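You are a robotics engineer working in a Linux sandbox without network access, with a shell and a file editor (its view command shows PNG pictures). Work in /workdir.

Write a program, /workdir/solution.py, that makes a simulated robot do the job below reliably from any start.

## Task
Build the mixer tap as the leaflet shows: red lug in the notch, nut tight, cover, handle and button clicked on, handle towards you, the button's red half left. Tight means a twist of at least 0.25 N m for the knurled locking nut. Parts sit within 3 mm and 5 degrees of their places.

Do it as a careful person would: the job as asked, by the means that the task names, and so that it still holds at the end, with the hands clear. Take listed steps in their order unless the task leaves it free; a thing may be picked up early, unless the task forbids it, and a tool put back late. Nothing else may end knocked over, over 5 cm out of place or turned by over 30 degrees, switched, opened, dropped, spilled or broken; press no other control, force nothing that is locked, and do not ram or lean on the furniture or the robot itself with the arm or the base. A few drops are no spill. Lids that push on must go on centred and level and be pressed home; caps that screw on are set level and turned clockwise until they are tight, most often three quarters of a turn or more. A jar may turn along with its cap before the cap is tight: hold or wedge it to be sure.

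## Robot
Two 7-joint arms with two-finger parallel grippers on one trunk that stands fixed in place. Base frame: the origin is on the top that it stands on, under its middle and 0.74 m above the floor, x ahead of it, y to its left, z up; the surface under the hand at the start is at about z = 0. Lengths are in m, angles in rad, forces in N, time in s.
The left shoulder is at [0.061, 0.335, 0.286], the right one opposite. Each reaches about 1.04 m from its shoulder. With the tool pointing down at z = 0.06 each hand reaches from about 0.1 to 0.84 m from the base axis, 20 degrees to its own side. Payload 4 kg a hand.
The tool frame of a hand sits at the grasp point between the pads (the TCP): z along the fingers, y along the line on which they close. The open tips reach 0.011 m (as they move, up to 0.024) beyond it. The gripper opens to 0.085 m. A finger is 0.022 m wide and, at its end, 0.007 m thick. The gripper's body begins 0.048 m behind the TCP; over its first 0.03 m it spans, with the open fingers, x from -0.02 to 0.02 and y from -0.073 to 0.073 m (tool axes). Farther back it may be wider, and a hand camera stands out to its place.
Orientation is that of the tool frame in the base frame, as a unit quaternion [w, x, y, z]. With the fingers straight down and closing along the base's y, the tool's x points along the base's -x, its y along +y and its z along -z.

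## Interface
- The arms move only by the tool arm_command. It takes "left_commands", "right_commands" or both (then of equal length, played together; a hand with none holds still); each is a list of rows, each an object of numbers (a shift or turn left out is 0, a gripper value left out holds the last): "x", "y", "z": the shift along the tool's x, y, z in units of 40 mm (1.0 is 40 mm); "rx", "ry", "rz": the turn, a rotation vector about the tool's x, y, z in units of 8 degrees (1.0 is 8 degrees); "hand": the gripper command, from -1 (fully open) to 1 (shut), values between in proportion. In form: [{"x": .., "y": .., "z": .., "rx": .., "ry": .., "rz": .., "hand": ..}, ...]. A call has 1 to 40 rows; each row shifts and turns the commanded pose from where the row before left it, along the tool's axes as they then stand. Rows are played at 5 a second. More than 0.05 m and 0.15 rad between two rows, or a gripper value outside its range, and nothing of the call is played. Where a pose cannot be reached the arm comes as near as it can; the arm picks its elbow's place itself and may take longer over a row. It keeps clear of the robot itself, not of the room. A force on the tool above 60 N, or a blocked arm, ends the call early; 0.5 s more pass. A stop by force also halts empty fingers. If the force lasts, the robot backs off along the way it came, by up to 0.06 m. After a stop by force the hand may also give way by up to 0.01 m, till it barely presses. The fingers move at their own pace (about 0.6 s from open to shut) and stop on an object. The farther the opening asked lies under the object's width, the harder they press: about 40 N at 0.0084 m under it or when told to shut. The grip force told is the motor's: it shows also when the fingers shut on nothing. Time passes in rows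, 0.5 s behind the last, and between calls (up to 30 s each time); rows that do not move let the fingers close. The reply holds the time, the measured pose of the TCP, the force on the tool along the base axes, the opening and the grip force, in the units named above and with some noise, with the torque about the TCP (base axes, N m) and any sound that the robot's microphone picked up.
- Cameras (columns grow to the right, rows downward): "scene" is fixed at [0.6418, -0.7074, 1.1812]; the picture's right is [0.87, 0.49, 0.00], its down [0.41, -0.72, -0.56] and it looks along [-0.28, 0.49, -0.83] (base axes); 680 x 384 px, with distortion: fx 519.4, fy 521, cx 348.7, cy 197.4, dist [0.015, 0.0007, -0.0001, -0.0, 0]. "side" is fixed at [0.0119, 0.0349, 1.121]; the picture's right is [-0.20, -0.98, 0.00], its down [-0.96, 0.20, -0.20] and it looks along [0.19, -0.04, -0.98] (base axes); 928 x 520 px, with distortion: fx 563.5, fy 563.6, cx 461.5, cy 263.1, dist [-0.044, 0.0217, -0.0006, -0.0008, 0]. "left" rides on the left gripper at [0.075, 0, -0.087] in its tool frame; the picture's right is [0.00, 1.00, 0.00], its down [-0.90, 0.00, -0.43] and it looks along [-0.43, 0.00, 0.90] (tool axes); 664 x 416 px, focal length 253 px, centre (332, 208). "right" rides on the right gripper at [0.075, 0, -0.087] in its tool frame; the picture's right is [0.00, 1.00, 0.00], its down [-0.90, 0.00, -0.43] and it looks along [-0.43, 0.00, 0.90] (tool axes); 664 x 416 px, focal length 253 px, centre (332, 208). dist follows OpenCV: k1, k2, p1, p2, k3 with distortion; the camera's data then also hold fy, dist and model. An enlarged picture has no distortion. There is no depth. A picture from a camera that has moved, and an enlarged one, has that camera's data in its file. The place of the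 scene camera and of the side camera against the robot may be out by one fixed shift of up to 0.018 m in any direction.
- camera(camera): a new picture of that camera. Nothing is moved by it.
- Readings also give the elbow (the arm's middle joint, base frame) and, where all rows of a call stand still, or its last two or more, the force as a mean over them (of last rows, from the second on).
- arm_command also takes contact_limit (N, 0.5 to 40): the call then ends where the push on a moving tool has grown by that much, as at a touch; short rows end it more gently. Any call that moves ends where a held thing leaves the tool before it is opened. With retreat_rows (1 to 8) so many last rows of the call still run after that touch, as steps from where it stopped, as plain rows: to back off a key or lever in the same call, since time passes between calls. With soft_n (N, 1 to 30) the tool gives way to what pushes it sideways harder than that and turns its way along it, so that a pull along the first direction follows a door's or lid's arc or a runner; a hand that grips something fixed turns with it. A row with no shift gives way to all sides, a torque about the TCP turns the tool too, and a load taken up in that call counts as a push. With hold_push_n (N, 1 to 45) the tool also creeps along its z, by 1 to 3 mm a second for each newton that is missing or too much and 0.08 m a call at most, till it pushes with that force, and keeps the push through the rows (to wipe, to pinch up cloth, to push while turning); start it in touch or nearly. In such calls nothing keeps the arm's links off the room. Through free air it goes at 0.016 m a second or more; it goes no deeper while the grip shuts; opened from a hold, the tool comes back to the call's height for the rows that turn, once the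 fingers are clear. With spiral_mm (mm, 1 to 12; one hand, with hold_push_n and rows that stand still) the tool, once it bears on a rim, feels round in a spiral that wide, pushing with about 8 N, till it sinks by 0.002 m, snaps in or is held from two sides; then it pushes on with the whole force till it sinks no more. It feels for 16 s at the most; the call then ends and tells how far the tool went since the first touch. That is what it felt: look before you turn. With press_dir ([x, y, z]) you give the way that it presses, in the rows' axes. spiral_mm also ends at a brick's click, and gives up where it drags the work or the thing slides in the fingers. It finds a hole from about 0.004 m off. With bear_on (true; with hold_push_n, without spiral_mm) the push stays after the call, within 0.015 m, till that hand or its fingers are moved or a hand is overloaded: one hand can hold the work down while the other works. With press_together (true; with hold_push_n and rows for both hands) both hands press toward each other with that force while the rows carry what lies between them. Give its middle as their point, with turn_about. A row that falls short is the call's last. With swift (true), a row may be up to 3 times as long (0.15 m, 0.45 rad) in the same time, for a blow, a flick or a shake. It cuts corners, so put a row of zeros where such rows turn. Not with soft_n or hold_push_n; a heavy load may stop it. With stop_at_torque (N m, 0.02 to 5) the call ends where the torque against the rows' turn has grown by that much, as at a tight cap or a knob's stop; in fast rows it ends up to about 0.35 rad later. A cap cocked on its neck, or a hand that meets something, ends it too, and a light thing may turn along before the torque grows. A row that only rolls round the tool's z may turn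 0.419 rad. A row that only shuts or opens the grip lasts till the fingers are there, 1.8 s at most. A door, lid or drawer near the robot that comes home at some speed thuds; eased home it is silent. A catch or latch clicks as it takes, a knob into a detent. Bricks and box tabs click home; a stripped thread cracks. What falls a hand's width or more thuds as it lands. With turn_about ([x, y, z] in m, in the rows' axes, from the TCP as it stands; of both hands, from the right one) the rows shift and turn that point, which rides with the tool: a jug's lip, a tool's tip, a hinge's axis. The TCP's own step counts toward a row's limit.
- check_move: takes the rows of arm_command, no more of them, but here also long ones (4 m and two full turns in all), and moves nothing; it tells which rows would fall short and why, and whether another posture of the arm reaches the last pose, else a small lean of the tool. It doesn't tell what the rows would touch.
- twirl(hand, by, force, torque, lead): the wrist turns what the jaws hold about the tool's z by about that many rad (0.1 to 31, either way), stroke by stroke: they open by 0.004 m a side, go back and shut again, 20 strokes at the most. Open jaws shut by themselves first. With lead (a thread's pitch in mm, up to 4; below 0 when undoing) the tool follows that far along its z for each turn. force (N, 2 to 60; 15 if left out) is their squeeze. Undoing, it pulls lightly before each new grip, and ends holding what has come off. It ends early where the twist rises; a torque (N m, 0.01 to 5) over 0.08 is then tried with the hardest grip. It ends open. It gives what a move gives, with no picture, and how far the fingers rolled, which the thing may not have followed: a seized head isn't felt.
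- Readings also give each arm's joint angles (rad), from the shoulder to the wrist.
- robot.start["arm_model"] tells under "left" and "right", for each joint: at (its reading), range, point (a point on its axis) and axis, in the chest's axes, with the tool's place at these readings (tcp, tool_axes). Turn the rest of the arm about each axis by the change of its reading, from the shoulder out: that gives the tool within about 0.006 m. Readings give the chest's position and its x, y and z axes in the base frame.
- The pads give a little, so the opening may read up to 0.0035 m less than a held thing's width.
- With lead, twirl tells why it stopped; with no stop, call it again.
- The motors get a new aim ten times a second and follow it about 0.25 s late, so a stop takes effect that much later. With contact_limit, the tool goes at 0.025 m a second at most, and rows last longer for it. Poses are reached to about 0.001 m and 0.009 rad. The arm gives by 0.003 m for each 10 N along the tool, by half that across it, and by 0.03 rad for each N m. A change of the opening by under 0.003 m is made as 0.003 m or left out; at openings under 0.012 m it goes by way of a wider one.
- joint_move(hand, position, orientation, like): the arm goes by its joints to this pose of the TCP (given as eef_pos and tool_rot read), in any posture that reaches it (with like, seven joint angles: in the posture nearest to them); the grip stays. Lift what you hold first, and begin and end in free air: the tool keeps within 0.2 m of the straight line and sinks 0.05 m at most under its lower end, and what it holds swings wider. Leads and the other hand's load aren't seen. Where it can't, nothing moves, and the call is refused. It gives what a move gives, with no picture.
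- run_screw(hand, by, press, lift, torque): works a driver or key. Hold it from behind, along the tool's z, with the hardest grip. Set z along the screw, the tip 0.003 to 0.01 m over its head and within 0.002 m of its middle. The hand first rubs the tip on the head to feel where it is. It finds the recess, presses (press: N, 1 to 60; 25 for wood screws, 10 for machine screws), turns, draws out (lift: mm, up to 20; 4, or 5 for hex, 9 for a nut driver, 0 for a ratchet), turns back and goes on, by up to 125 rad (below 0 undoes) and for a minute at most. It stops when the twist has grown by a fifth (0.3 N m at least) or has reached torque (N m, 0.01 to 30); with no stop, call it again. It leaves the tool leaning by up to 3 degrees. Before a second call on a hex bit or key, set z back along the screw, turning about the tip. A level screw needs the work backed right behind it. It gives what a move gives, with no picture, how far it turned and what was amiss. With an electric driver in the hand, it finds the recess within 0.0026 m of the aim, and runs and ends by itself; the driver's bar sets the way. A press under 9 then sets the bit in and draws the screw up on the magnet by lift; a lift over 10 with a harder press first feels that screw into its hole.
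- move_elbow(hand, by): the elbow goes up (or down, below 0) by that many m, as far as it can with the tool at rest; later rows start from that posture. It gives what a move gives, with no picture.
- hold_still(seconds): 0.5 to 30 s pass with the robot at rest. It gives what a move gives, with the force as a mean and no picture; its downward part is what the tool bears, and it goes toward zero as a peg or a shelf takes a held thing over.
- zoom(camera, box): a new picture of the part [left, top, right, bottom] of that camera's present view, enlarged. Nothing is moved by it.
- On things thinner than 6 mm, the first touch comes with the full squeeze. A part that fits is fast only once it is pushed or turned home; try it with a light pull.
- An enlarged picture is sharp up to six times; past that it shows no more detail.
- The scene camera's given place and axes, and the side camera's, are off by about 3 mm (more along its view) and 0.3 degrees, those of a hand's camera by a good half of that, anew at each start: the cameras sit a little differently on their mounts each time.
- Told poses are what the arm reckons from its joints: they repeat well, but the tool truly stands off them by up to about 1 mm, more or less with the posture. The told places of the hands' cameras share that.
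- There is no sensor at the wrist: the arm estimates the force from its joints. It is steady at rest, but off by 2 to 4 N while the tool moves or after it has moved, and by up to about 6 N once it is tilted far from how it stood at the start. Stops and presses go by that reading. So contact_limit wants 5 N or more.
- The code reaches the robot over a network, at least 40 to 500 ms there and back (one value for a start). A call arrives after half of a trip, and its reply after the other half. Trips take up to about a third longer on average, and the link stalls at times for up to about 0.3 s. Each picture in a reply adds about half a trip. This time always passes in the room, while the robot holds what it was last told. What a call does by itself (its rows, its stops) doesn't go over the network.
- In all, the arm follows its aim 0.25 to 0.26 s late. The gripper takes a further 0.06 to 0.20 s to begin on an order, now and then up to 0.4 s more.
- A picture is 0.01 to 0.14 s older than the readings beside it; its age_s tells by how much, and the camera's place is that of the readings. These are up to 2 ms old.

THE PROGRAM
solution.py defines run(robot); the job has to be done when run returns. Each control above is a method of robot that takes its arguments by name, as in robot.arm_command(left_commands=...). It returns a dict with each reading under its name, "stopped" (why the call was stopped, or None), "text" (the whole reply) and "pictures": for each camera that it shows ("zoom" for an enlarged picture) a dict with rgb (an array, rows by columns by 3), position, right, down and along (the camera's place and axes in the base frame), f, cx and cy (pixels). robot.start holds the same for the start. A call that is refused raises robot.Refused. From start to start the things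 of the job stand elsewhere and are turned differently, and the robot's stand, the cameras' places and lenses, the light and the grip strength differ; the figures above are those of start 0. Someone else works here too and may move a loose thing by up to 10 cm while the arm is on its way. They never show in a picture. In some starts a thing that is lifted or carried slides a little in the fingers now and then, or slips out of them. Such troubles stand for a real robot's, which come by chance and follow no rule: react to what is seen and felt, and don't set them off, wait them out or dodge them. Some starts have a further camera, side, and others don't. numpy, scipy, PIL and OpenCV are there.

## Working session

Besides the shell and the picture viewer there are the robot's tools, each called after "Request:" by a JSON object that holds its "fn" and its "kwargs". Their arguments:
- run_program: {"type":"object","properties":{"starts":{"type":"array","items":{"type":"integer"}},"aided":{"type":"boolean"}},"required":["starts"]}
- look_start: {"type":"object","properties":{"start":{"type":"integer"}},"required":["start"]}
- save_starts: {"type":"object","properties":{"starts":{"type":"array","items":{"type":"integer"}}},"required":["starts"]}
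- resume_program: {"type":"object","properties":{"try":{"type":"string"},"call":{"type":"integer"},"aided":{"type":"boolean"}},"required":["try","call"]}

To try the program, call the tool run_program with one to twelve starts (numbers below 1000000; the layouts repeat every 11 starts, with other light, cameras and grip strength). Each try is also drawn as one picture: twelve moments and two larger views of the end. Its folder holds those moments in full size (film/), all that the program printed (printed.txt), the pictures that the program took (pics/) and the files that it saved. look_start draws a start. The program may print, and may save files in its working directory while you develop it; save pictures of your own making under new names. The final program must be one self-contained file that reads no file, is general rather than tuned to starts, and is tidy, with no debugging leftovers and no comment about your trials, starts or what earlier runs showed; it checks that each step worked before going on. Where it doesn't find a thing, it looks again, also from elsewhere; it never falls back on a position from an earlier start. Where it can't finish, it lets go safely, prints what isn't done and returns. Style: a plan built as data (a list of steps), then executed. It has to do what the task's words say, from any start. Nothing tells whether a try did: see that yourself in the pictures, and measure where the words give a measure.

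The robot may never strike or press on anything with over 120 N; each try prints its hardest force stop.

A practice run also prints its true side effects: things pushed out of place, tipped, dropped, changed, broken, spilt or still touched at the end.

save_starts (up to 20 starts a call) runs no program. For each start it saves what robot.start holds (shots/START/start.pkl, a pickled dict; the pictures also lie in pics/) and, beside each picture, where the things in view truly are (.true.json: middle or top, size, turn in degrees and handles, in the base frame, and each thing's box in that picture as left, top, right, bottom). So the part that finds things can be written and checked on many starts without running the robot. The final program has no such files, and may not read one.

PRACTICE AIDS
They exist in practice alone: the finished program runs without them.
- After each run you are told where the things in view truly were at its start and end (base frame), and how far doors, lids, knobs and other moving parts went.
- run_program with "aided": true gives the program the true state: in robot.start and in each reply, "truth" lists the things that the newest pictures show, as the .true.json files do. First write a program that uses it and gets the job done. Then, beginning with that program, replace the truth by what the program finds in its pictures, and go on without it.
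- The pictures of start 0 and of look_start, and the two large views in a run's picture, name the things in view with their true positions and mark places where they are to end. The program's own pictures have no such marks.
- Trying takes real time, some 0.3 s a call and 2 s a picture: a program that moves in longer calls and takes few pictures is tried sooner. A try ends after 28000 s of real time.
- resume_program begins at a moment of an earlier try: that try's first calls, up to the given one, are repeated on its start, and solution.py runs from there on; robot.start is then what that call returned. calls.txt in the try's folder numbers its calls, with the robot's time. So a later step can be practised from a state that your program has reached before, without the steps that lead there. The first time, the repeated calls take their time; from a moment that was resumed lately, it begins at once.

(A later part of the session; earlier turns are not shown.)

Request:
{"fn": "run_program", "kwargs": {"starts": [300,301,302,303,304,305]}}

```text
start 300: the program ran to its end; ended at 995 s after 524 calls; force stops 0; side effects: none; picture: runs/079_start300/film.png
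truly, at the start (base frame, m): base gasket middle [0.138, 0.23, 0.016], turned -74.0 degrees; plinth ring middle [0.397, 0.176, 0.007], turned -11.0 degrees; slide ring middle [0.163, 0.148, 0.016], turned -74.0 degrees; swivel spout middle [0.17, -0.101, 0.036], turned 37.0 degrees; slide ring middle [0.187, 0.065, 0.016], turned -74.0 degrees; valve cartridge middle [0.366, -0.124, 0.036], turned 90.0 degrees; knurled locking nut middle [0.433, 0.277, 0.008], turned 148.0 degrees; dome cover middle [0.416, -0.37, 0.012], turned -163.0 degrees; tap handle middle [0.293, -0.286, 0.017], turned -90.0 degrees; hot and cold button middle [0.393, -0.281, 0.006], turned 3.0 degrees; mixer tap leaflet middle [0.572, -0.181, 0.133], turned -91.0 degrees; tap carton middle [0.63, 0.37, 0.035], turned -86.0 degrees; ring rest middle [0.163, 0.148, 0.007], turned -74.0 degrees
truly, at the end (base frame, m): plinth ring middle [0.256, -0.1, 0.041], turned -68.0 degrees; slide ring middle [0.255, -0.099, 0.105], turned -88.0 degrees; swivel spout middle [0.177, -0.1, 0.086], turned -90.0 degrees; slide ring middle [0.255, -0.1, 0.049], turned -115.0 degrees; valve cartridge middle [0.253, -0.101, 0.116], turned -90.0 degrees; knurled locking nut middle [0.255, -0.1, 0.115], turned 14.0 degrees; dome cover middle [0.255, -0.1, 0.12], turned -148.0 degrees; tap handle middle [0.221, -0.1, 0.153], turned -90.0 degrees; hot and cold button middle [0.255, -0.101, 0.164], turned -90.0 degrees; mixer tap leaflet middle [0.572, -0.181, 0.133], turned -91.0 degrees; ring rest middle [0.163, 0.147, 0.007], turned -73.0 degrees; prop block middle [0.225, -0.423, 0.017], turned -90.0 degrees
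FUMBLE slide ring [-36.  89. 125.] w 0.04
lower slide ring on: fumbled
FUMBLE spout [-118.   55.  112.] w 0.0403
spout on: fumbled
nut tight: the part slipped out of the fingers
The tap is built.

start 301: the program ran to its end; ended at 567 s after 282 calls; force stops 0; side effects: mt spout is still touched; picture: runs/079_start301/film.png
truly, at the start (base frame, m): base gasket middle [0.201, 0.278, 0.016], turned -93.0 degrees; slide ring middle [0.195, 0.192, 0.016], turned -93.0 degrees; swivel spout middle [0.263, -0.058, 0.037], turned -156.0 degrees; slide ring middle [0.19, 0.106, 0.016], turned -93.0 degrees; valve cartridge middle [0.248, 0.391, 0.036], turned 154.0 degrees; knurled locking nut middle [0.403, 0.224, 0.008], turned 101.0 degrees; dome cover middle [0.354, -0.421, 0.012], turned 2.0 degrees; tap handle middle [0.21, -0.241, 0.017], turned 87.0 degrees; hot and cold button middle [0.285, -0.325, 0.006], turned -10.0 degrees; mixer tap leaflet middle [0.51, -0.047, 0.133], turned -86.0 degrees; tap carton middle [0.58, 0.42, 0.035], turned -86.0 degrees; ring rest middle [0.195, 0.192, 0.007], turned -93.0 degrees
truly, at the end (base frame, m): base gasket middle [0.206, -0.05, 0.032], turned -27.0 degrees; plinth ring middle [0.205, -0.05, 0.041], turned -149.0 degrees; slide ring middle [0.205, -0.05, 0.049], turned -107.0 degrees; swivel spout middle [0.196, 0.005, 0.086], turned 63.0 degrees; slide ring middle [0.192, 0.108, 0.016], turned -94.0 degrees; valve cartridge middle [0.248, 0.391, 0.036], turned 154.0 degrees; knurled locking nut middle [0.403, 0.224, 0.008], turned 101.0 degrees; dome cover middle [0.354, -0.421, 0.012], turned 2.0 degrees; tap handle middle [0.21, -0.241, 0.017], turned 87.0 degrees;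 hot and cold button middle [0.285, -0.325, 0.006], turned -10.0 degrees; mixer tap leaflet middle [0.51, -0.047, 0.133], turned -86.0 degrees; ring rest middle [0.197, 0.194, 0.007], turned -94.0 degrees; prop block middle [0.175, -0.373, 0.017], turned -90.0 degrees
FUMBLE slide ring [ -6. 178.  93.] w 0.0403
lower slide ring on: fumbled
FUMBLE spout [ 19. -15. 135.] w 0.0403
spout on: fumbled
spout on: no way there is clear
spout on: no way there is clear
spout on: no way there is clear
spout on: no way there is clear
spout on: no way there is clear
spout on: no way there is clear
spout on: no way there is clear
spout on: no way there is clear
spout on: no way there is clear
hands clear: no way there is clear
hands clear: no way there is clear
hands clear: no way there is clear
hands clear: no way there is clear
hands clear: no way there is clear
hands clear: no way there is clear
hands clear: no way there is clear
hands clear: no way there is clear
hands clear: no way there is clear
hands clear: no way there is clear
Not done: spout on; upper slide ring on; cartridge in, its red lug in the notch; nut tight; spout towards the robot; dome cover clicked on; handle clicked on, towards the robot; button clicked on, red half left; spout still towards the robot; hands clear

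start 302: the program ran to its end; ended at 1888 s after 881 calls; force stops 0; side effects: none; picture: runs/079_start302/film.png
truly, at the start (base frame, m): base gasket middle [0.225, 0.331, 0.016], turned -90.0 degrees; plinth ring middle [0.122, 0.163, 0.007], turned -150.0 degrees; slide ring middle [0.225, 0.245, 0.016], turned -90.0 degrees; swivel spout middle [0.088, -0.219, 0.025], turned -104.0 degrees; slide ring middle [0.225, 0.159, 0.016], turned -90.0 degrees; valve cartridge middle [0.473, 0.393, 0.036], turned 137.0 degrees; knurled locking nut middle [0.322, 0.16, 0.008], turned -77.0 degrees; dome cover middle [0.316, -0.38, 0.012], turned -51.0 degrees; tap handle middle [0.37, -0.1, 0.017], turned -78.0 degrees; hot and cold button middle [0.351, -0.183, 0.006], turned -51.0 degrees; mixer tap leaflet middle [0.564, 0.075, 0.133], turned -86.0 degrees; tap carton middle [0.63, 0.47, 0.035], turned -86.0 degrees
truly, at the end (base frame, m): base gasket middle [0.256, 0.0, 0.032], turned -8.0 degrees; plinth ring middle [0.256, 0.0, 0.041], turned 145.0 degrees; slide ring middle [0.255, 0.001, 0.105], turned -120.0 degrees; swivel spout middle [0.177, 0.0, 0.086], turned -90.0 degrees; slide ring middle [0.255, 0.0, 0.049], turned -136.0 degrees; valve cartridge middle [0.254, 0.0, 0.116], turned -90.0 degrees; knurled locking nut middle [0.255, 0.0, 0.115], turned -109.0 degrees; dome cover middle [0.255, 0.0, 0.12], turned -121.0 degrees; tap handle middle [0.221, -0.001, 0.153], turned -89.0 degrees; hot and cold button middle [0.256, 0.0, 0.164], turned -90.0 degrees; mixer tap leaflet middle [0.564, 0.075, 0.133], turned -86.0 degrees; ring rest middle [0.228, 0.247, 0.007], turned -89.0 degrees; prop block middle [0.225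, -0.323, 0.017], turned -90.0 degrees
FUMBLE gasket [ -1.   0. 135.] w 0.0
gasket on the body: fumbled
gasket on the body: the gasket isn't to be seen on the tap
FUMBLE plinth ring [-54.  65. 129.] w 0.0459
plinth ring on the gasket: fumbled
FUMBLE spout [ -45. -128.  110.] w 0.0405
spout on: fumbled
FUMBLE cartridge [195. 351.  86.] w 0.0
cartridge in, its red lug in the notch: fumbled
FUMBLE dome cover [  4. -25. 169.] w 0.0456
dome cover clicked on: fumbled
FUMBLE button [  97. -184.   28.] w 0.0082
button clicked on, red half left: fumbled
The tap is built.

start 303: the program ran to its end; ended at 1757 s after 780 calls; force stops 0; side effects: none; picture: runs/079_start303/film.png
truly, at the start (base frame, m): base gasket middle [0.169, 0.175, 0.016], turned -112.0 degrees; plinth ring middle [0.399, -0.036, 0.007], turned 57.0 degrees; slide ring middle [0.137, 0.095, 0.016], turned -112.0 degrees; swivel spout middle [0.177, -0.188, 0.036], turned 171.0 degrees; slide ring middle [0.105, 0.015, 0.016], turned -112.0 degrees; valve cartridge middle [0.025, 0.22, 0.036], turned 59.0 degrees; knurled locking nut middle [0.364, 0.298, 0.008], turned -145.0 degrees; dome cover middle [0.434, -0.34, 0.012], turned 90.0 degrees; tap handle middle [0.317, -0.245, 0.017], turned 87.0 degrees; hot and cold button middle [0.366, -0.141, 0.006], turned 46.0 degrees; mixer tap leaflet middle [0.588, 0.049, 0.133], turned -87.0 degrees; tap carton middle [0.63, 0.42, 0.035], turned -86.0 degrees
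truly, at the end (base frame, m): base gasket middle [0.254, -0.05, 0.032], turned 171.0 degrees; plinth ring middle [0.255, -0.05, 0.041], turned 88.0 degrees; slide ring middle [0.255, -0.05, 0.049], turned -31.0 degrees; swivel spout middle [0.177, -0.049, 0.086], turned -90.0 degrees; slide ring middle [0.254, -0.05, 0.105], turned -89.0 degrees; valve cartridge middle [0.254, -0.05, 0.116], turned -90.0 degrees; knurled locking nut middle [0.255, -0.05, 0.115], turned 176.0 degrees; dome cover middle [0.255, -0.05, 0.12], turned 90.0 degrees; tap handle middle [0.221, -0.051, 0.153], turned -89.0 degrees; hot and cold button middle [0.255, -0.05, 0.164], turned -90.0 degrees; ring rest middle [0.138, 0.094, 0.007], turned -113.0 degrees; mixer tap leaflet middle [0.588, 0.049, 0.133], turned -87.0 degrees; prop block middle [0.225, -0.373, 0.017], turned -90.0 degrees
FUMBLE gasket [  1.  -2. 122.] w 0.0
gasket on the body: fumbled
FUMBLE slide ring [  1.  -1. 135.] w 0.0403
lower slide ring on: fumbled
lower slide ring on: the slide ring isn't to be seen on the tap
FUMBLE nut [ -1.   0. 146.] w 0.0371
nut tight: fumbled
FUMBLE handle [  9. -70. 165.] w 0.0285
handle clicked on, towards the robot: fumbled
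FUMBLE button [ 89. -73. 147.] w 0.008
button clicked on, red half left: fumbled
The tap is built.

start 304: the program ran to its end; ended at 1915 s after 590 calls; force stops 0; side effects: none; picture: runs/079_start304/film.png
truly, at the start (base frame, m): base gasket middle [0.404, 0.308, 0.016], turned -118.0 degrees; plinth ring middle [0.132, 0.243, 0.007], turned 76.0 degrees; slide ring middle [0.364, 0.232, 0.016], turned -118.0 degrees; swivel spout middle [-0.072, 0.119, 0.025], turned -33.0 degrees; slide ring middle [0.324, 0.156, 0.016], turned -118.0 degrees; valve cartridge middle [0.446, 0.14, 0.036], turned 169.0 degrees; knurled locking nut middle [0.329, 0.354, 0.008], turned -90.0 degrees; dome cover middle [0.071, -0.191, 0.012], turned -142.0 degrees; tap handle middle [0.238, -0.029, 0.017], turned 165.0 degrees; hot and cold button middle [0.098, -0.09, 0.006], turned 118.0 degrees; mixer tap leaflet middle [0.424, -0.089, 0.133], turned -136.0 degrees; ring rest middle [0.364, 0.232, 0.007], turned -118.0 degrees
truly, at the end (base frame, m): base gasket middle [0.244, 0.243, 0.002], turned -153.0 degrees; plinth ring middle [0.132, 0.243, 0.007], turned 76.0 degrees; slide ring middle [0.239, 0.251, 0.006], turned -42.0 degrees; swivel spout middle [-0.072, 0.119, 0.025], turned -33.0 degrees; slide ring middle [0.343, 0.147, 0.016], turned -117.0 degrees; valve cartridge middle [0.446, 0.14, 0.036], turned 169.0 degrees; knurled locking nut middle [0.329, 0.354, 0.008], turned -90.0 degrees; dome cover middle [0.071, -0.191, 0.012], turned -142.0 degrees; tap handle middle [0.238, -0.029, 0.017], turned 165.0 degrees; hot and cold button middle [0.098, -0.09, 0.006], turned 118.0 degrees; hose carton middle [0.12, -0.502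, 0.025], turned -140.0 degrees; ring rest middle [0.381, 0.224, 0.007], turned -116.0 degrees
FUMBLE gasket [ 16.  13. 134.] w 0.0
gasket on the body: fumbled
gasket on the body: the gasket isn't in the fingers
gasket on the body: not found: gasket
Not done: gasket on the body; plinth ring on the gasket; lower slide ring on; room made for the spout; spout on; upper slide ring on; cartridge in, its red lug in the notch; nut tight; spout towards the robot; dome cover clicked on; handle clicked on, towards the robot; button clicked on, red half left; spout still towards the robot

start 305: the program ran to its end; ended at 1221 s after 606 calls; force stops 0; side effects: none; picture: runs/079_start305/film.png
truly, at the start (base frame, m): base gasket middle [0.214, 0.234, 0.016], turned -91.0 degrees; plinth ring middle [0.412, 0.079, 0.007], turned 0.0 degrees; slide ring middle [0.213, 0.148, 0.016], turned -91.0 degrees; swivel spout middle [0.083, -0.157, 0.025], turned -178.0 degrees; slide ring middle [0.212, 0.062, 0.016], turned -91.0 degrees; valve cartridge middle [0.294, 0.062, 0.036], turned 72.0 degrees; knurled locking nut middle [0.147, -0.017, 0.008], turned 103.0 degrees; dome cover middle [0.278, -0.321, 0.012], turned -118.0 degrees; tap handle middle [0.345, -0.195, 0.017], turned -155.0 degrees; hot and cold button middle [0.417, -0.357, 0.006], turned -107.0 degrees; mixer tap leaflet middle [0.588, -0.047, 0.133], turned -82.0 degrees; ring rest middle [0.213, 0.148, 0.007], turned -91.0 degrees; prop block middle [0.225, -0.423, 0.017], turned -90.0 degrees
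truly, at the end (base frame, m): base gasket middle [0.255, -0.1, 0.032], turned -21.0 degrees; plinth ring middle [0.255, -0.1, 0.041], turned -59.0 degrees; slide ring middle [0.255, -0.1, 0.105], turned -74.0 degrees; swivel spout middle [0.177, -0.099, 0.086], turned -90.0 degrees; slide ring middle [0.255, -0.1, 0.049], turned 122.0 degrees; valve cartridge middle [0.254, -0.1, 0.116], turned -90.0 degrees; knurled locking nut middle [0.255, -0.1, 0.115], turned 121.0 degrees; dome cover middle [0.255, -0.1, 0.12], turned -148.0 degrees; tap handle middle [0.221, -0.099, 0.153], turned -90.0 degrees; hot and cold button middle [0.255, -0.1, 0.164], turned -89.0 degrees; ring rest middle [0.209, 0.147, 0.007], turned -89.0 degrees; mixer tap leaflet middle [0.588, -0.047, 0.133], turned -82.0 degrees; prop block middle [0.225, -0.423, 0.017], turned -90.0 degrees
FUMBLE gasket [-41. 334.  42.] w 0.0
gasket on the body: fumbled
FUMBLE slide ring [-15.  55. 134.] w 0.0408
lower slide ring on: fumbled
FUMBLE cartridge [ 24.  97. 124.] w 0.0
cartridge in, its red lug in the notch: fumbled
FUMBLE nut [ -0.   1. 145.] w 0.0381
nut tight: fumbled
FUMBLE button [  1.  -1. 171.] w 0.0077
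button clicked on, red half left: fumbled
The tap is built.
```

```bash
cd /workdir && wc -l src/*.py && ls runs | tail -20 && cat runs/079_start301/log.txt | cut -c1-220 | tail -80
```

```text
   122 src/10_head.py
    72 src/15_colour.py
   230 src/20_vision.py
   291 src/30_parts.py
   163 src/35_fallen.py
   231 src/40_arm.py
   113 src/50_room.py
    64 src/60_mover.py
   249 src/70_scout.py
   117 src/75_seeker.py
   236 src/80_hands.py
   179 src/85_job.py
    58 src/90_plan.py
  2125 total
076_start207
076_start208
077_start208
078_start209
078_start210
078_start211
078_start212
078_start213
078_start214
078_start215
078_start216
078_start217
079_start300
079_start301
079_start302
079_start303
079_start304
079_start305
tmp74
tmp8
   #238 t416 l arm_c1 [-0.6] p[224.4 -65.7 192.9] F[-1.   0.9  0.6] w68.4 
   #239 t418 l arm_c4  p[224.3 -66.  290.5] F[-0.1  1.  -0.4] w68.4 
   #241 t422 l joint0  p[224.5 -64.7 359.9] F[-0.4  0.5 -0.4] w68.4 
  take left cost 0.08 yaw -16 lean 0 swivel 0.00
   #243 t424 l arm_c1 [-1.0] p[224.5 -64.7 359.9] F[-0.4  0.6 -0.4] w85.3 
  odd spots [[116.0, 8.0], [248.0, -55.0]]
   #251 t448 r joint0  p[ 359.8 -330.   369.9] F[-0.9  1.2  0.3] w68.9 
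   #253 t455 l joint0  p[115.7   8.2 290.3] F[-0.3 -0.3  0.4] w85.3 
  take left cost -1.36 yaw 65 lean 0 swivel 0.00
   #255 t456 l arm_c5  p[115.8   8.3 140.9] F[-1.   0.2  2.9] w85.3 
   #257 t460 l arm_c13  p[115.4   7.9 139.5] F[-0.1  2.   0.7] w85.3 
   #259 t463 l arm_c13  p[115.6   8.5 139.9] F[-0.8  1.1 -0.3] w85.3 
    f045_tumbled_spout q 0.27 spot [116.   8.   0.] xyz [163.  13.  45.] tilt 76 121s
  examine 0.00 askew
   #261 t495 l arm_c6  p[115.9   7.8 289.8] F[-1.1  0.5 -0.4] w85.3 
   #263 t506 l joint0  p[247.7 -55.2 290.2] F[-0.6  1.2  1.9] w85.3 
  take left cost -0.87 yaw 80 lean 0 swivel 0.00
   #265 t507 l arm_c3  p[247.1 -55.2 189.4] F[-0.8  0.9  0.1] w85.3 
   #267 t511 l arm_c13  p[247.3 -55.8 190.2] F[-0.3  0.8  0.3] w85.3 
   #269 t514 l arm_c13  p[247.7 -55.3 189.7] F[1.2 0.7 0.3] w85.3 
    f046_tumbled_spout q 0.71 spot [248. -55.   0.] xyz [269. -32.  79.] tilt 173 257s
  supported True
    f047_lying_spout q 0.07 xyz [267.81 -29.22   0.54] head 154.5 z [-0.8  0.9] | d [-0.8  3.2  0. ] 3.3deg
    f048_lying_spout q 0.20 xyz [266.15 -28.21   0.55] head 153.9 z [-1.   0.4] | d [-2.4  4.2  0.1] 2.6deg
    f049_lying_spout q 0.26 xyz [269.37 -37.77   0.57] head 150.9 z [-0.1  1.8] | d [ 0.8 -5.3  0.1] 1.6deg
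    f050_lying_spout q 0.05 xyz [272.47 -35.49   5.48] head 148.4 z [-10.8   6. ] | d [ 3.9 -3.1  0.1] 2.7deg
    f051_lying_spout q 0.33 xyz [265.78 -26.49   5.6 ] head 154.3 z [-11.9   4. ] | d [-2.8  5.9  0.2] 3.7deg
    f052_lying_spout q 0.11 xyz [273.42 -34.83   5.54] head 154.6 z [-11.3   5.2] | d [ 4.9 -2.4  0.1] 3.4deg
  examine 0.71 askew
   #271 t546 l arm_c4  p[247.1 -54.6 290.6] F[-0.7  2.2  0.1] w85.3 
   #272 t550 l joint0  p[ 30.6 162.8 369.7] F[-0.4  0.  -0.7] w85.3 
   #274 t557 r joint0  p[308.6 -93.8 289.6] F[-0.9 -1.8 -1.2] w68.9 
  take right cost 14.37 yaw -71 lean 64 swivel -0.00
   #276 t558 r arm_c1 [-0.6] p[308.6 -93.8 289.6] F[-0.9 -1.6 -1.3] w68.9 
   #277 t560 r arm_c6  p[308.2 -93.6  97.4] F[-2.3 -0.6  0.3] w68.9 
   #278 t561 r arm_c2  p[295.  -75.4  86.4] F[-1.2 -1.4 -1.1] w68.9 
   #279 t562 r arm_c1  p[296.2 -74.9  86.7] F[-1.8 -1.4 -1.1] w68.9 
   #280 t565 r arm_c12 {'contact_limit': 6} p[272.9 -41.4  67.2] F[-1.5 -1.7 -0.7] w68.9 
   #281 t566 r arm_c1 [0.06] p[272.8 -41.7  67.2] F[-2.  -1.8 -0.2] w50.4 
   #282 t567 r arm_c5  p[273.1 -41.6 102.1] F[-1.4 -1.8 -5.1] w50.4 
  set down at tilt 39 from 173
!! spout on: no way there is clear
  set down at tilt 39 from 173
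!! spout on: no way there is clear
  set down at tilt 39 from 173
!! spout on: no way there is clear
  set down at tilt 39 from 173
!! spout on: no way there is clear
  set down at tilt 39 from 173
!! spout on: no way there is clear
  set down at tilt 39 from 173
!! spout on: no way there is clear
  set down at tilt 39 from 173
!! spout on: no way there is clear
  set down at tilt 39 from 173
!! spout on: no way there is clear
  set down at tilt 39 from 173
!! spout on: no way there is clear
=== 16 hands clear (call 282, t 567, real 1022)
  set down at tilt 39 from 173
!! hands clear: no way there is clear
  set down at tilt 39 from 173
!! hands clear: no way there is clear
  set down at tilt 39 from 173
!! hands clear: no way there is clear
  set down at tilt 39 from 173
!! hands clear: no way there is clear
  set down at tilt 39 from 173
!! hands clear: no way there is clear
  set down at tilt 39 from 173
!! hands clear: no way there is clear
  set down at tilt 39 from 173
!! hands clear: no way there is clear
  set down at tilt 39 from 173
!! hands clear: no way there is clear
  set down at tilt 39 from 173
!! hands clear: no way there is clear
  set down at tilt 39 from 173
!! hands clear: no way there is clear
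!! Not done: spout on; upper slide ring on; cartridge in, its red lug in the notch; nut tight; spout towards the robot; dome cover clicked on; handle clicked on, towards the robot; button clicked on, red half left; spout
```

```bash
cd /workdir && cat runs/079_start304/log.txt | cut -c1-220 | tail -80; cat dev/fumble.py
```

```text
   #464 t1455 r joint0  p[ 120.1 -169.9  359.4] F[-0.3 -2.4 -0.2] w84.8 
  take right cost 0.12 yaw 0 lean 0 swivel -0.00
  odd spots [[236.0, 87.0], [116.0, 78.0]]
   #473 t1470 r joint0  p[ 229.9 -330.   369.8] F[-2.7 -0.1  1.6] w84.8 
   #475 t1479 l joint0  p[   0.2 -169.7  359.7] F[ 0.3  0.  -0.4] w85.2 
  take left cost 0.17 yaw -90 lean 0 swivel 0.00
  odd spots [[151.0, 136.0], [295.0, 118.0]]
    REFUSED joint_move it found no way there; nothing moved
   #487 t1509 l joint0  p[-106.4  133.3  290.1] F[0.8 0.  0.3] w85.2 
  take left cost 0.00 yaw 5 lean 0 swivel 0.00
   #489 t1510 l arm_c5  p[-106.2  134.   140.3] F[-0.4  0.5  0.7] w85.2 
   #491 t1514 l arm_c13  p[-105.8  133.4  139.8] F[ 1.2  1.6 -0.3] w85.2 
   #493 t1517 l arm_c13  p[-105.6  133.6  139.8] F[ 0.3  1.  -0.2] w85.2 
    f043_tumbled_gasket q 0.08 spot [-106.   83.   -0.] xyz [-93.  77.  52.] tilt 87 44s
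  examine 0.00 askew
   #495 t1549 l arm_c6  p[-105.4  133.3  290.4] F[-0.6  1.   0.3] w85.2 
   #496 t1557 l joint0  p[230.1 330.  370. ] F[-1.2  0.1 -0.1] w85.2 
   #498 t1560 r joint0  p[100.4 135.9 290.1] F[ 1.  -1.   1.7] w84.8 
  take right cost -0.25 yaw -160 lean 0 swivel -0.00
   #500 t1562 r arm_c5  p[101.4 135.2 139.6] F[-1.  -0.4  1.2] w84.8 
   #502 t1565 r arm_c13  p[101.6 136.2 139.7] F[-0.7 -1.7  2.1] w84.8 
   #504 t1569 r arm_c13  p[101.8 135.  139.9] F[-0.3  0.3  1. ] w84.8 
    f044_tumbled_gasket q 0.00 spot [151. 136.   0.] xyz [189.  96.  36.] tilt 79 31s
  examine 0.00 askew
   #506 t1600 r arm_c6  p[101.5 135.2 290.2] F[0.8 0.3 0. ] w84.8 
   #507 t1605 r joint0  p[  89.2 -162.9  370.2] F[-0.9  0.3  2.9] w84.8 
   #509 t1611 l joint0  p[294.7 118.5 290.2] F[-1.   1.1  0.5] w85.2 
  take left cost -1.10 yaw 110 lean 0 swivel 0.00
   #511 t1612 l arm_c5  p[295.2 118.6 139.9] F[0.8 0.2 0. ] w85.2 
   #513 t1616 l arm_c13  p[294.9 118.3 139.8] F[ 0.2  0.3 -0.8] w85.2 
   #515 t1619 l arm_c13  p[295.3 118.6 139.8] F[-0.3  0.1 -0.9] w85.2 
    f045_tumbled_gasket q 0.30 spot [295. 118.   0.] xyz [253. 147.  32.] tilt 109 38s
  examine 0.00 askew
   #518 t1660 r joint0  p[ 378.6 -375.4  363.7] F[-10.1  33.4   8.7] w79.6 
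   #520 t1661 r joint0  p[ 380.3 -349.5  359.7] F[-1.2 -1.1  1.6] w84.8 
  take right cost 3.19 yaw -165 lean 0 swivel -0.00
  odd spots [[140.0, 53.0], [180.0, 33.0]]
   #529 t1685 l arm_c6  p[295.  118.  289.8] F[ 0.5 -0.2  0. ] w85.2 
   #530 t1690 l joint0  p[219.4 387.8 370. ] F[0.3 0.2 1. ] w85.2 
   #532 t1694 r joint0  p[-56.3 170.  289.8] F[-0.6 -0.4  0.3] w84.8 
  take right cost 0.32 yaw -130 lean 0 swivel -0.45
   #534 t1696 r arm_c6  p[-56.1 170.1  99.7] F[-1.1 -0.1  1.9] w84.8 
   #536 t1699 r arm_c13  p[-55.9 170.  100.1] F[-0.2 -2.2  0.3] w84.8 
   #538 t1702 r arm_c13  p[-55.6 169.6  99.8] F[-1.4  1.1  1.9] w84.8 
    f046_tumbled_gasket q 0.06 spot [-106.   83.   -0.] xyz [-91.  72.  34.] tilt 76 40s
  examine 0.00 askew
   #540 t1735 r arm_c8  p[-56.1 170.  289.6] F[1.4 0.4 0.4] w84.8 
   #542 t1743 r joint0  p[139.6   3.  290.3] F[ 0.3  0.6 -0.6] w84.8 
  take right cost -0.86 yaw -130 lean 0 swivel -0.00
   #544 t1744 r arm_c5  p[139.6   2.9 139.9] F[-0.5  0.9  2.9] w84.8 
   #546 t1748 r arm_c13  p[139.7   2.4 140.2] F[ 1.1  0.1 -0.3] w84.8 
   #548 t1751 r arm_c13  p[139.8   2.9 139.9] F[-0.6  0.2  0.7] w84.8 
    f047_tumbled_gasket q 0.08 spot [140.  53.   0.] xyz [109.  49.  26.] tilt 66 41s
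  examine 0.00 askew
   #550 t1783 r arm_c6  p[139.2   1.8 290.3] F[ 1.   0.6 -1.9] w84.8 
   #552 t1793 r joint0  p[179.8 -17.4 289.7] F[-1.   0.5  0.9] w84.8 
  take right cost -1.10 yaw -145 lean 0 swivel -0.00
   #554 t1795 r arm_c6  p[180.2 -17.1  99.4] F[-0.2 -0.2  2.2] w84.8 
   #556 t1798 r arm_c13  p[180.2 -17.  100.1] F[-0.2  0.3  1. ] w84.8 
   #558 t1801 r arm_c13  p[180.3 -17.4  99.9] F[ 0.7 -0.7  0.5] w84.8 
    f048_tumbled_gasket q 0.12 spot [180.  33.   0.] xyz [194.  36.  51.] tilt 88 34s
  examine 0.00 askew
   #560 t1834 r arm_c8  p[179.7 -18.2 290.2] F[ 0.3 -0.3  0.3] w84.8 
   #562 t1840 r joint0  p[ 289.8 -409.9  359.6] F[0.6 0.8 1.8] w84.8 
  take right cost 0.73 yaw 0 lean 0 swivel -0.00
  odd spots [[118.0, 62.0], [153.0, 19.0]]
   #572 t1871 r joint0  p[152.7  19.5 289.4] F[ 0.6 -2.4  0.3] w84.8 
  take right cost -1.00 yaw -145 lean 0 swivel -0.00
   #574 t1872 r arm_c3  p[152.6  19.9 189.8] F[-0.9 -0.6  0.1] w84.8 
   #576 t1876 r arm_c13  p[152.1  19.5 190.2] F[ 0.3 -1.9  0.7] w84.8 
   #578 t1879 r arm_c13  p[152.8  19.3 190.7] F[ 0.  -0.3  1.6] w84.8 
    f049_tumbled_gasket q 0.08 spot [153.  19.   0.] xyz [140.  39.  45.] tilt 85 35s
  examine 0.00 askew
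   #580 t1910 r arm_c4  p[152.6  19.7 290.2] F[-0.7  0.2  0. ] w84.8 
   #582 t1914 r joint0  p[ 139.6 -549.7  359.5] F[1.8 0.4 0.6] w84.8 
  take right cost 2.42 yaw 90 lean 0 swivel 0.45
  odd spots []
!! gasket on the body: not found: gasket
=== 16 hands clear (call 590, t 1914, real 2791)
!! Not done: gasket on the body; plinth ring on the gasket; lower slide ring on; room made for the spout; spout on; upper slide ring on; cartridge in, its red lug in the notch; nut tight; spout towards the robot; dome co
import random
random.seed(START*7+1);_play=Arm.play;_LEFT={}
CHANCE=0.5
def _fplay(self,rows,**o):
    job=_JOB[0];load=job.load
    if not(self.loaded and load and 'x' in rows[0]) or o: return _play(self,rows,**o)
    key=load.part.seat
    if key not in _LEFT: _LEFT[key]=random.randint(1,34) if random.random()<CHANCE else 10**9
    _LEFT[key]-=len(rows)
    if _LEFT[key]>0: return _play(self,rows,**o)
    k=max(0,len(rows)-1+_LEFT[key]);_LEFT[key]=10**9;rows=[dict(r) for r in rows[:k+3]]
    rows[k]['hand']=float(1-2*(load.grip.width+8)*MM/FULL_OPENING);self.loaded=False
    _play(self,rows);self.aim=self.pose;_play(self,[{'hand':float(np.clip(1-2*(load.grip.width*MM-SQUEEZE)/FULL_OPENING,-1,1))}]);self.loaded=True
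    print('FUMBLE',load.part.name,np.round((load.pose-job.tap)[:3,3]*1000),'w',self.opening)
    if self.opening<max(load.grip.width*MM-SQUEEZE,0)+1.5*MM: raise Dropped('fumbled')
    raise Setback('fumbled, still held')
Arm.play=_fplay
```

```bash
cd /workdir && cat src/10_head.py src/50_room.py src/60_mover.py
```

```text
"""Builds the mixer tap of the leaflet with two arms and their hand cameras.

Poses are 4x4 matrices in the base frame. A part's own frame has its origin in the middle of its
underside, z along its axis and x towards its mark: the lug, the spout's nose, the lever, the red half.
"""
from contextlib import suppress
from dataclasses import dataclass, replace
from functools import cached_property
from itertools import islice, pairwise, product
from operator import attrgetter, itemgetter

import cv2
import numpy as np
from scipy.optimize import least_squares
from scipy.spatial.transform import Rotation

MM = 1e-3
DEG = np.pi / 180
UP = np.array([0.0, 0.0, 1.0])


class Setback(Exception):
    """A move or a check failed; the step may be tried again."""


class Dropped(Setback):
    """The part isn't in the fingers any more."""


class Misplaced(Setback):
    """The part is on the tap, but not in its place."""


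class Missing(Setback):
    """A thing wasn't seen from anywhere."""


# ---------------------------------------------------------------- geometry

def frame(position=(0, 0, 0), rotation=np.eye(3)):
    pose = np.eye(4)
    pose[:3, :3], pose[:3, 3] = rotation, position
    return pose


def twist(six):
    """The pose for a shift (first three values) and a rotation vector (last three)."""
    return frame(six[:3], Rotation.from_rotvec(six[3:]).as_matrix())


def spin(axis, angle):
    """Rotation matrices about axis 0, 1 or 2, for one angle or an array of them."""
    angle = np.asarray(angle, float)
    i, j = (axis + 1) % 3, (axis + 2) % 3
    matrix = np.zeros(angle.shape + (3, 3))
    matrix[..., axis, axis] = 1
    matrix[..., i, i] = matrix[..., j, j] = np.cos(angle)
    matrix[..., j, i], matrix[..., i, j] = np.sin(angle), -np.sin(angle)
    return matrix


def turned(angle, axis=2):
    return frame(rotation=spin(axis, angle))


def raised(pose, height):
    return frame(UP * height) @ pose


def at_least(poses, height):
    lifted = np.array(poses)
    lifted[..., 2, 3] = np.maximum(lifted[..., 2, 3], height)
    return lifted


def carried(pose, points):
    return np.atleast_2d(points) @ np.swapaxes(pose[..., :3, :3], -1, -2) + pose[..., None, :3, 3]


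def unit(vectors):
    return vectors / np.maximum(np.linalg.norm(vectors, axis=-1, keepdims=True), 1e-12)


def wrapped(angle, period=2 * np.pi):
    return (angle + period / 2) % period - period / 2


def heading(pose):
    return np.arctan2(pose[1, 0], pose[0, 0])


def tilt(poses):
    return np.arccos(np.clip(poses[..., 2, 2], -1, 1))


def apart(a, b):
    """Distance and angle between two poses."""
    return np.linalg.norm(a[:3, 3] - b[:3, 3]), Rotation.from_matrix(a[:3, :3].T @ b[:3, :3]).magnitude()


def halfway(a, b):
    return frame((a[:3, 3] + b[:3, 3]) / 2, Rotation.from_matrix([a[:3, :3], b[:3, :3]]).mean().as_matrix())


def circle(radius, height=0.0, count=72):
    angles = np.linspace(0, 2 * np.pi, count, endpoint=False)
    return np.column_stack([radius * np.cos(angles), radius * np.sin(angles), np.full(count, height)])


def hands_down(places, yaws, pitches=0.0):
    """Poses of the tool pointing down, its camera on the side of the yaw; the pitch leans the wrist away from it."""
    rotations = spin(2, yaws) @ np.diag([1.0, -1.0, -1.0]) @ spin(1, pitches)
    poses = np.zeros(np.broadcast_shapes(rotations.shape[:-2], np.shape(places)[:-1]) + (4, 4))
    poses[..., :3, :3], poses[..., :3, 3], poses[..., 3, 3] = rotations, places, 1
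    return poses


def grid(*values):
    """Every combination of the values, one array for each."""
    return [axis.ravel() for axis in np.meshgrid(*values, indexing="ij")]


# ---------------------------------------------------------------- the room, and routes through it

def pillar(place, radius, low, high, direction=0.0, reach=(0.0, 0.0)):
    """An upright cylinder; reach draws it out along and across the direction, into a box with round corners."""
    return [place[0], place[1], (low + high) / 2, radius, (high - low) / 2, direction, *reach]


def pillars_of(spheres):
    spheres = np.reshape(spheres, (-1, 4))
    return np.column_stack([spheres, 0.8 * spheres[:, 3], np.zeros((len(spheres), 3))])


TABLE_MARGIN = 1.25     # balls of the hand keep this many radii above the table
MAST = np.array([pillar((0, 0), 0.05, 0, 0.08), pillar((-0.1, 0), 0.07, 0.76, 0.9),
                 pillar((-0.016, 0), 0.012, 0.075, 0.11, reach=(0.076, 0.016))]
                + [pillar((-0.266 * (z - 0.1), 0), 0.027, z - 0.02, z + 0.02) for z in np.arange(0.12, 0.74, 0.04)])


def beside(places, obstacle):
    """How far the places are from a pillar, seen from above."""
    x, y, _, radius, _, direction, length, width = obstacle
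    local = (places[..., :2] - (x, y)) @ spin(2, direction)[:2, :2]
    beyond = np.maximum(np.abs(local) - (length, width), 0)
    return np.hypot(beyond[..., 0], beyond[..., 1]) - radius


def gaps(spheres, pillars):
    """The clearance of each ball from the nearest pillar."""
    nearest = np.full(spheres.shape[:-1], np.inf)
    for obstacle in pillars:
        aside, above = beside(spheres, obstacle), np.abs(spheres[..., 2] - obstacle[2]) - obstacle[4]
        outside = np.hypot(np.maximum(aside, 0), np.maximum(above, 0))
        nearest = np.minimum(nearest, outside + np.minimum(np.maximum(aside, above), 0))
    return nearest - spheres[..., 3]


def crowding(spheres, clearances, margin=0.008):
    """A cost for balls that come near something; it is about 1 for each that touches."""
    return (np.maximum(1 - clearances / (margin + 0.5 * spheres[..., 3]), 0) ** 2).sum(-1)


def hindrance(spheres, pillars, margin=0.008):
    clearances = gaps(spheres, pillars)
    return np.where(clearances.min(-1) > -2 * MM, crowding(spheres, clearances, margin), np.inf)


class Room:
    """How high unknown things may stand: wherever a camera saw bare table, its line of sight was free."""
    CELL, CORNER, SHAPE = 5 * MM, np.array([-0.4, -0.85]), (260, 360)
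    LEVELS = np.array([0.0, 0.02, 0.04, 0.07, 0.11, 0.16, 0.22])

    def __init__(self):
        self.cells = self.CORNER + self.CELL * np.moveaxis(np.indices(self.SHAPE), 0, -1)
        self.free = np.zeros(self.LEVELS.shape + self.SHAPE, bool)
        self.known = np.zeros(self.SHAPE, bool)
        self.distances = np.zeros(self.free.shape, np.float32)

    def add(self, view):
        bare = cv2.morphologyEx((view.bare > 0.5).astype(np.uint8), cv2.MORPH_OPEN, np.ones((3, 3)))
        for index, level in enumerate(self.LEVELS):
            self.free[index:] |= view.sample(bare, view.project(balls(self.cells, level))) > 0

    def leave_out(self, pillars):
        """Works out the distances to unknown things, which are all but these."""
        for obstacle in pillars:
            self.known |= beside(self.cells, obstacle) < 12 * MM
        for index, free in enumerate(self.free):
            self.distances[index] = self.CELL * cv2.distanceTransform(np.uint8(self.known | free), cv2.DIST_L2, 3)

    def cell(self, places):
        return np.clip(np.round((places[..., :2] - self.CORNER) / self.CELL).astype(int), 0, np.array(self.SHAPE) - 1)

    def gaps(self, spheres):
        cell = self.cell(spheres)
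        level = np.maximum(np.searchsorted(self.LEVELS, spheres[..., 2] - 0.7 * spheres[..., 3]) - 1, 0)
        return self.distances[level, cell[..., 0], cell[..., 1]] - spheres[..., 3]

    def doubt(self, spheres):
        """A cost for balls in or near space that was never seen to be free; high up, only walls can be there."""
        near = np.clip(1 - self.gaps(spheres) / (0.008 + 0.5 * spheres[..., 3]), 0, 2) ** 2
        return (near * np.where(spheres[..., 2] > 0.28, 0.03, 0.25)).sum(-1)


@dataclass
class Route:
    """Tool poses that one arm can pass through in straight lines, and its joint angles there."""
    arm: Arm
    poses: np.ndarray
    joints: np.ndarray
    cost: float
    choice: object


def routes(arm, poses, hand, pillars, room, bias=0.0, cargo=NO_BALLS, start=None):
    """Rates choices of pose sequences (choices by poses by 4 by 4); returns the feasible ones, best first."""
    start = arm.joints if start is None else start
    joints, slack = (np.stack(values) for values in zip(*(arm.solve(poses, swivel) for swivel in SWIVELS)))
    feasible = (slack.min(-1) > 0.04) & (np.abs(np.diff(joints, axis=2)).max((2, 3), initial=0) < 2)
    cost = np.where(feasible, 4 * np.maximum(0.35 - slack.min(-1), 0) + 0.8 * SWIVELS[:, None] ** 2 + bias, np.inf)
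    cost += 0.06 * np.abs(joints[:, :, 0] - start).max(-1)
    cost[feasible] += hindrance(arm.link_balls(joints[feasible]), pillars).max(-1, initial=0)
    joints, cost = joints[cost.argmin(0), np.arange(len(poses))], cost.min(0)
    feasible = np.isfinite(cost)
    spheres = carried_balls(poses[feasible], np.vstack([hand, cargo]))
    cost[feasible] += (hindrance(spheres, pillars) + room.doubt(spheres)).max(-1, initial=0)
    cost[feasible] += np.where((spheres[..., 2] < spheres[..., 3] - 5 * MM).any((1, 2)), np.inf, 0)
    if len(cargo):
        swings = arm.chain(np.linspace(start, joints[feasible, 0], 16, axis=1))[2]
        cost[feasible] += hindrance(carried_balls(swings, cargo), pillars, margin=0.03).max(-1, initial=0)
    return [Route(arm, poses[choice], joints[choice], cost[choice], choice)
            for choice in np.argsort(cost) if np.isfinite(cost[choice])]


# ---------------------------------------------------------------- moving about

CARRY_HEIGHT, PARK_HEIGHT = 0.29, 0.37
YAWS = np.arange(0, 360, 15) * DEG


class Mover:
    """Takes either arm to a place, with the other one out of its way."""

    def __init__(self, robot):
        self.robot, readings = robot, dict(robot.start)
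        self.arms = [Arm(robot, name, readings) for name in ("left", "right")]
        self.worker, self.room = self.arms[0], Room()
        self.frame_parts = np.vstack([MAST] + [
            [pillar(arm.shoulder, 0.05, 0, 0.2), pillar(arm.shoulder, 0.065, 0.2, 0.34),
             pillar(arm.shoulder - [0.025, 0, 0], 0.04, 0, 0.12)] for arm in self.arms])
        for arm in self.arms:
            self.room.add(View.of(robot.start["pictures"][arm.name], arm.mount, arm.gain))
        self.room.leave_out(self.frame_parts)

    def other(self, arm):
        return self.arms[arm is self.arms[0]]

    def rise(self, arm, height=CARRY_HEIGHT):
        for _ in range(2):
            if arm.aim[2, 3] < height - 0.005:
                arm.line(arm.overhead(arm.aim, height), step=0.025)

    def make_way(self, arm, joints):
        """Parks the other arm if it is near this one at any of these joint angles."""
        spheres = arm.all_balls(joints)
        idle, busy = self.other(arm), pillars_of(spheres[spheres[..., 3] > 5 * MM])
        if gaps(idle.all_balls(idle.joints), busy).min() > 0.05:
            return
        self.rise(idle)
        radius, azimuth, turn = grid((0.17, 0.23, 0.3), np.arange(-120, 121, 20) * DEG, YAWS[::3])
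        places = idle.shoulder * [1, 1, 0] + np.column_stack([radius * np.cos(azimuth), radius * np.sin(azimuth),
                                                              np.full(len(radius), PARK_HEIGHT)])
        poses, hand = hands_down(places, azimuth + turn)[:, None], hand_balls(idle.opening)
        nearness = hindrance(carried_balls(poses[:, 0], hand), busy, margin=0.1)
        places = routes(idle, poses, hand, np.vstack([self.frame_parts, busy]), self.room, nearness)[:60]
        places.sort(key=lambda each: each.cost + 3 * hindrance(idle.link_balls(each.joints[0]), busy, 0.12))
        for route in places:
            if idle.swing(route.poses[0], route.joints[0]):
                return

    def go(self, route):
        """Swings the arm to the route's first pose; tells whether it is there and can go on from there."""
        arm = route.arm
        self.rise(arm)
        self.make_way(arm, np.vstack([np.linspace(arm.joints, route.joints[0], 6)[1:], route.joints[1:]]))
        if "no clear posture" in arm.check(route.poses[-1:]) or not arm.swing(route.poses[0], route.joints[0]):
            return False
        return apart(arm.pose, route.poses[0])[0] < 0.005 and "fall short" not in arm.check(route.poses)

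    def take(self, choices):
        """Follows the first of the routes that the robot accepts up to its first pose."""
        for route in sorted(choices, key=lambda choice: choice.cost)[:30]:
            if self.go(route):
                self.worker = route.arm
                return route
        raise Setback("no way there is clear")
```

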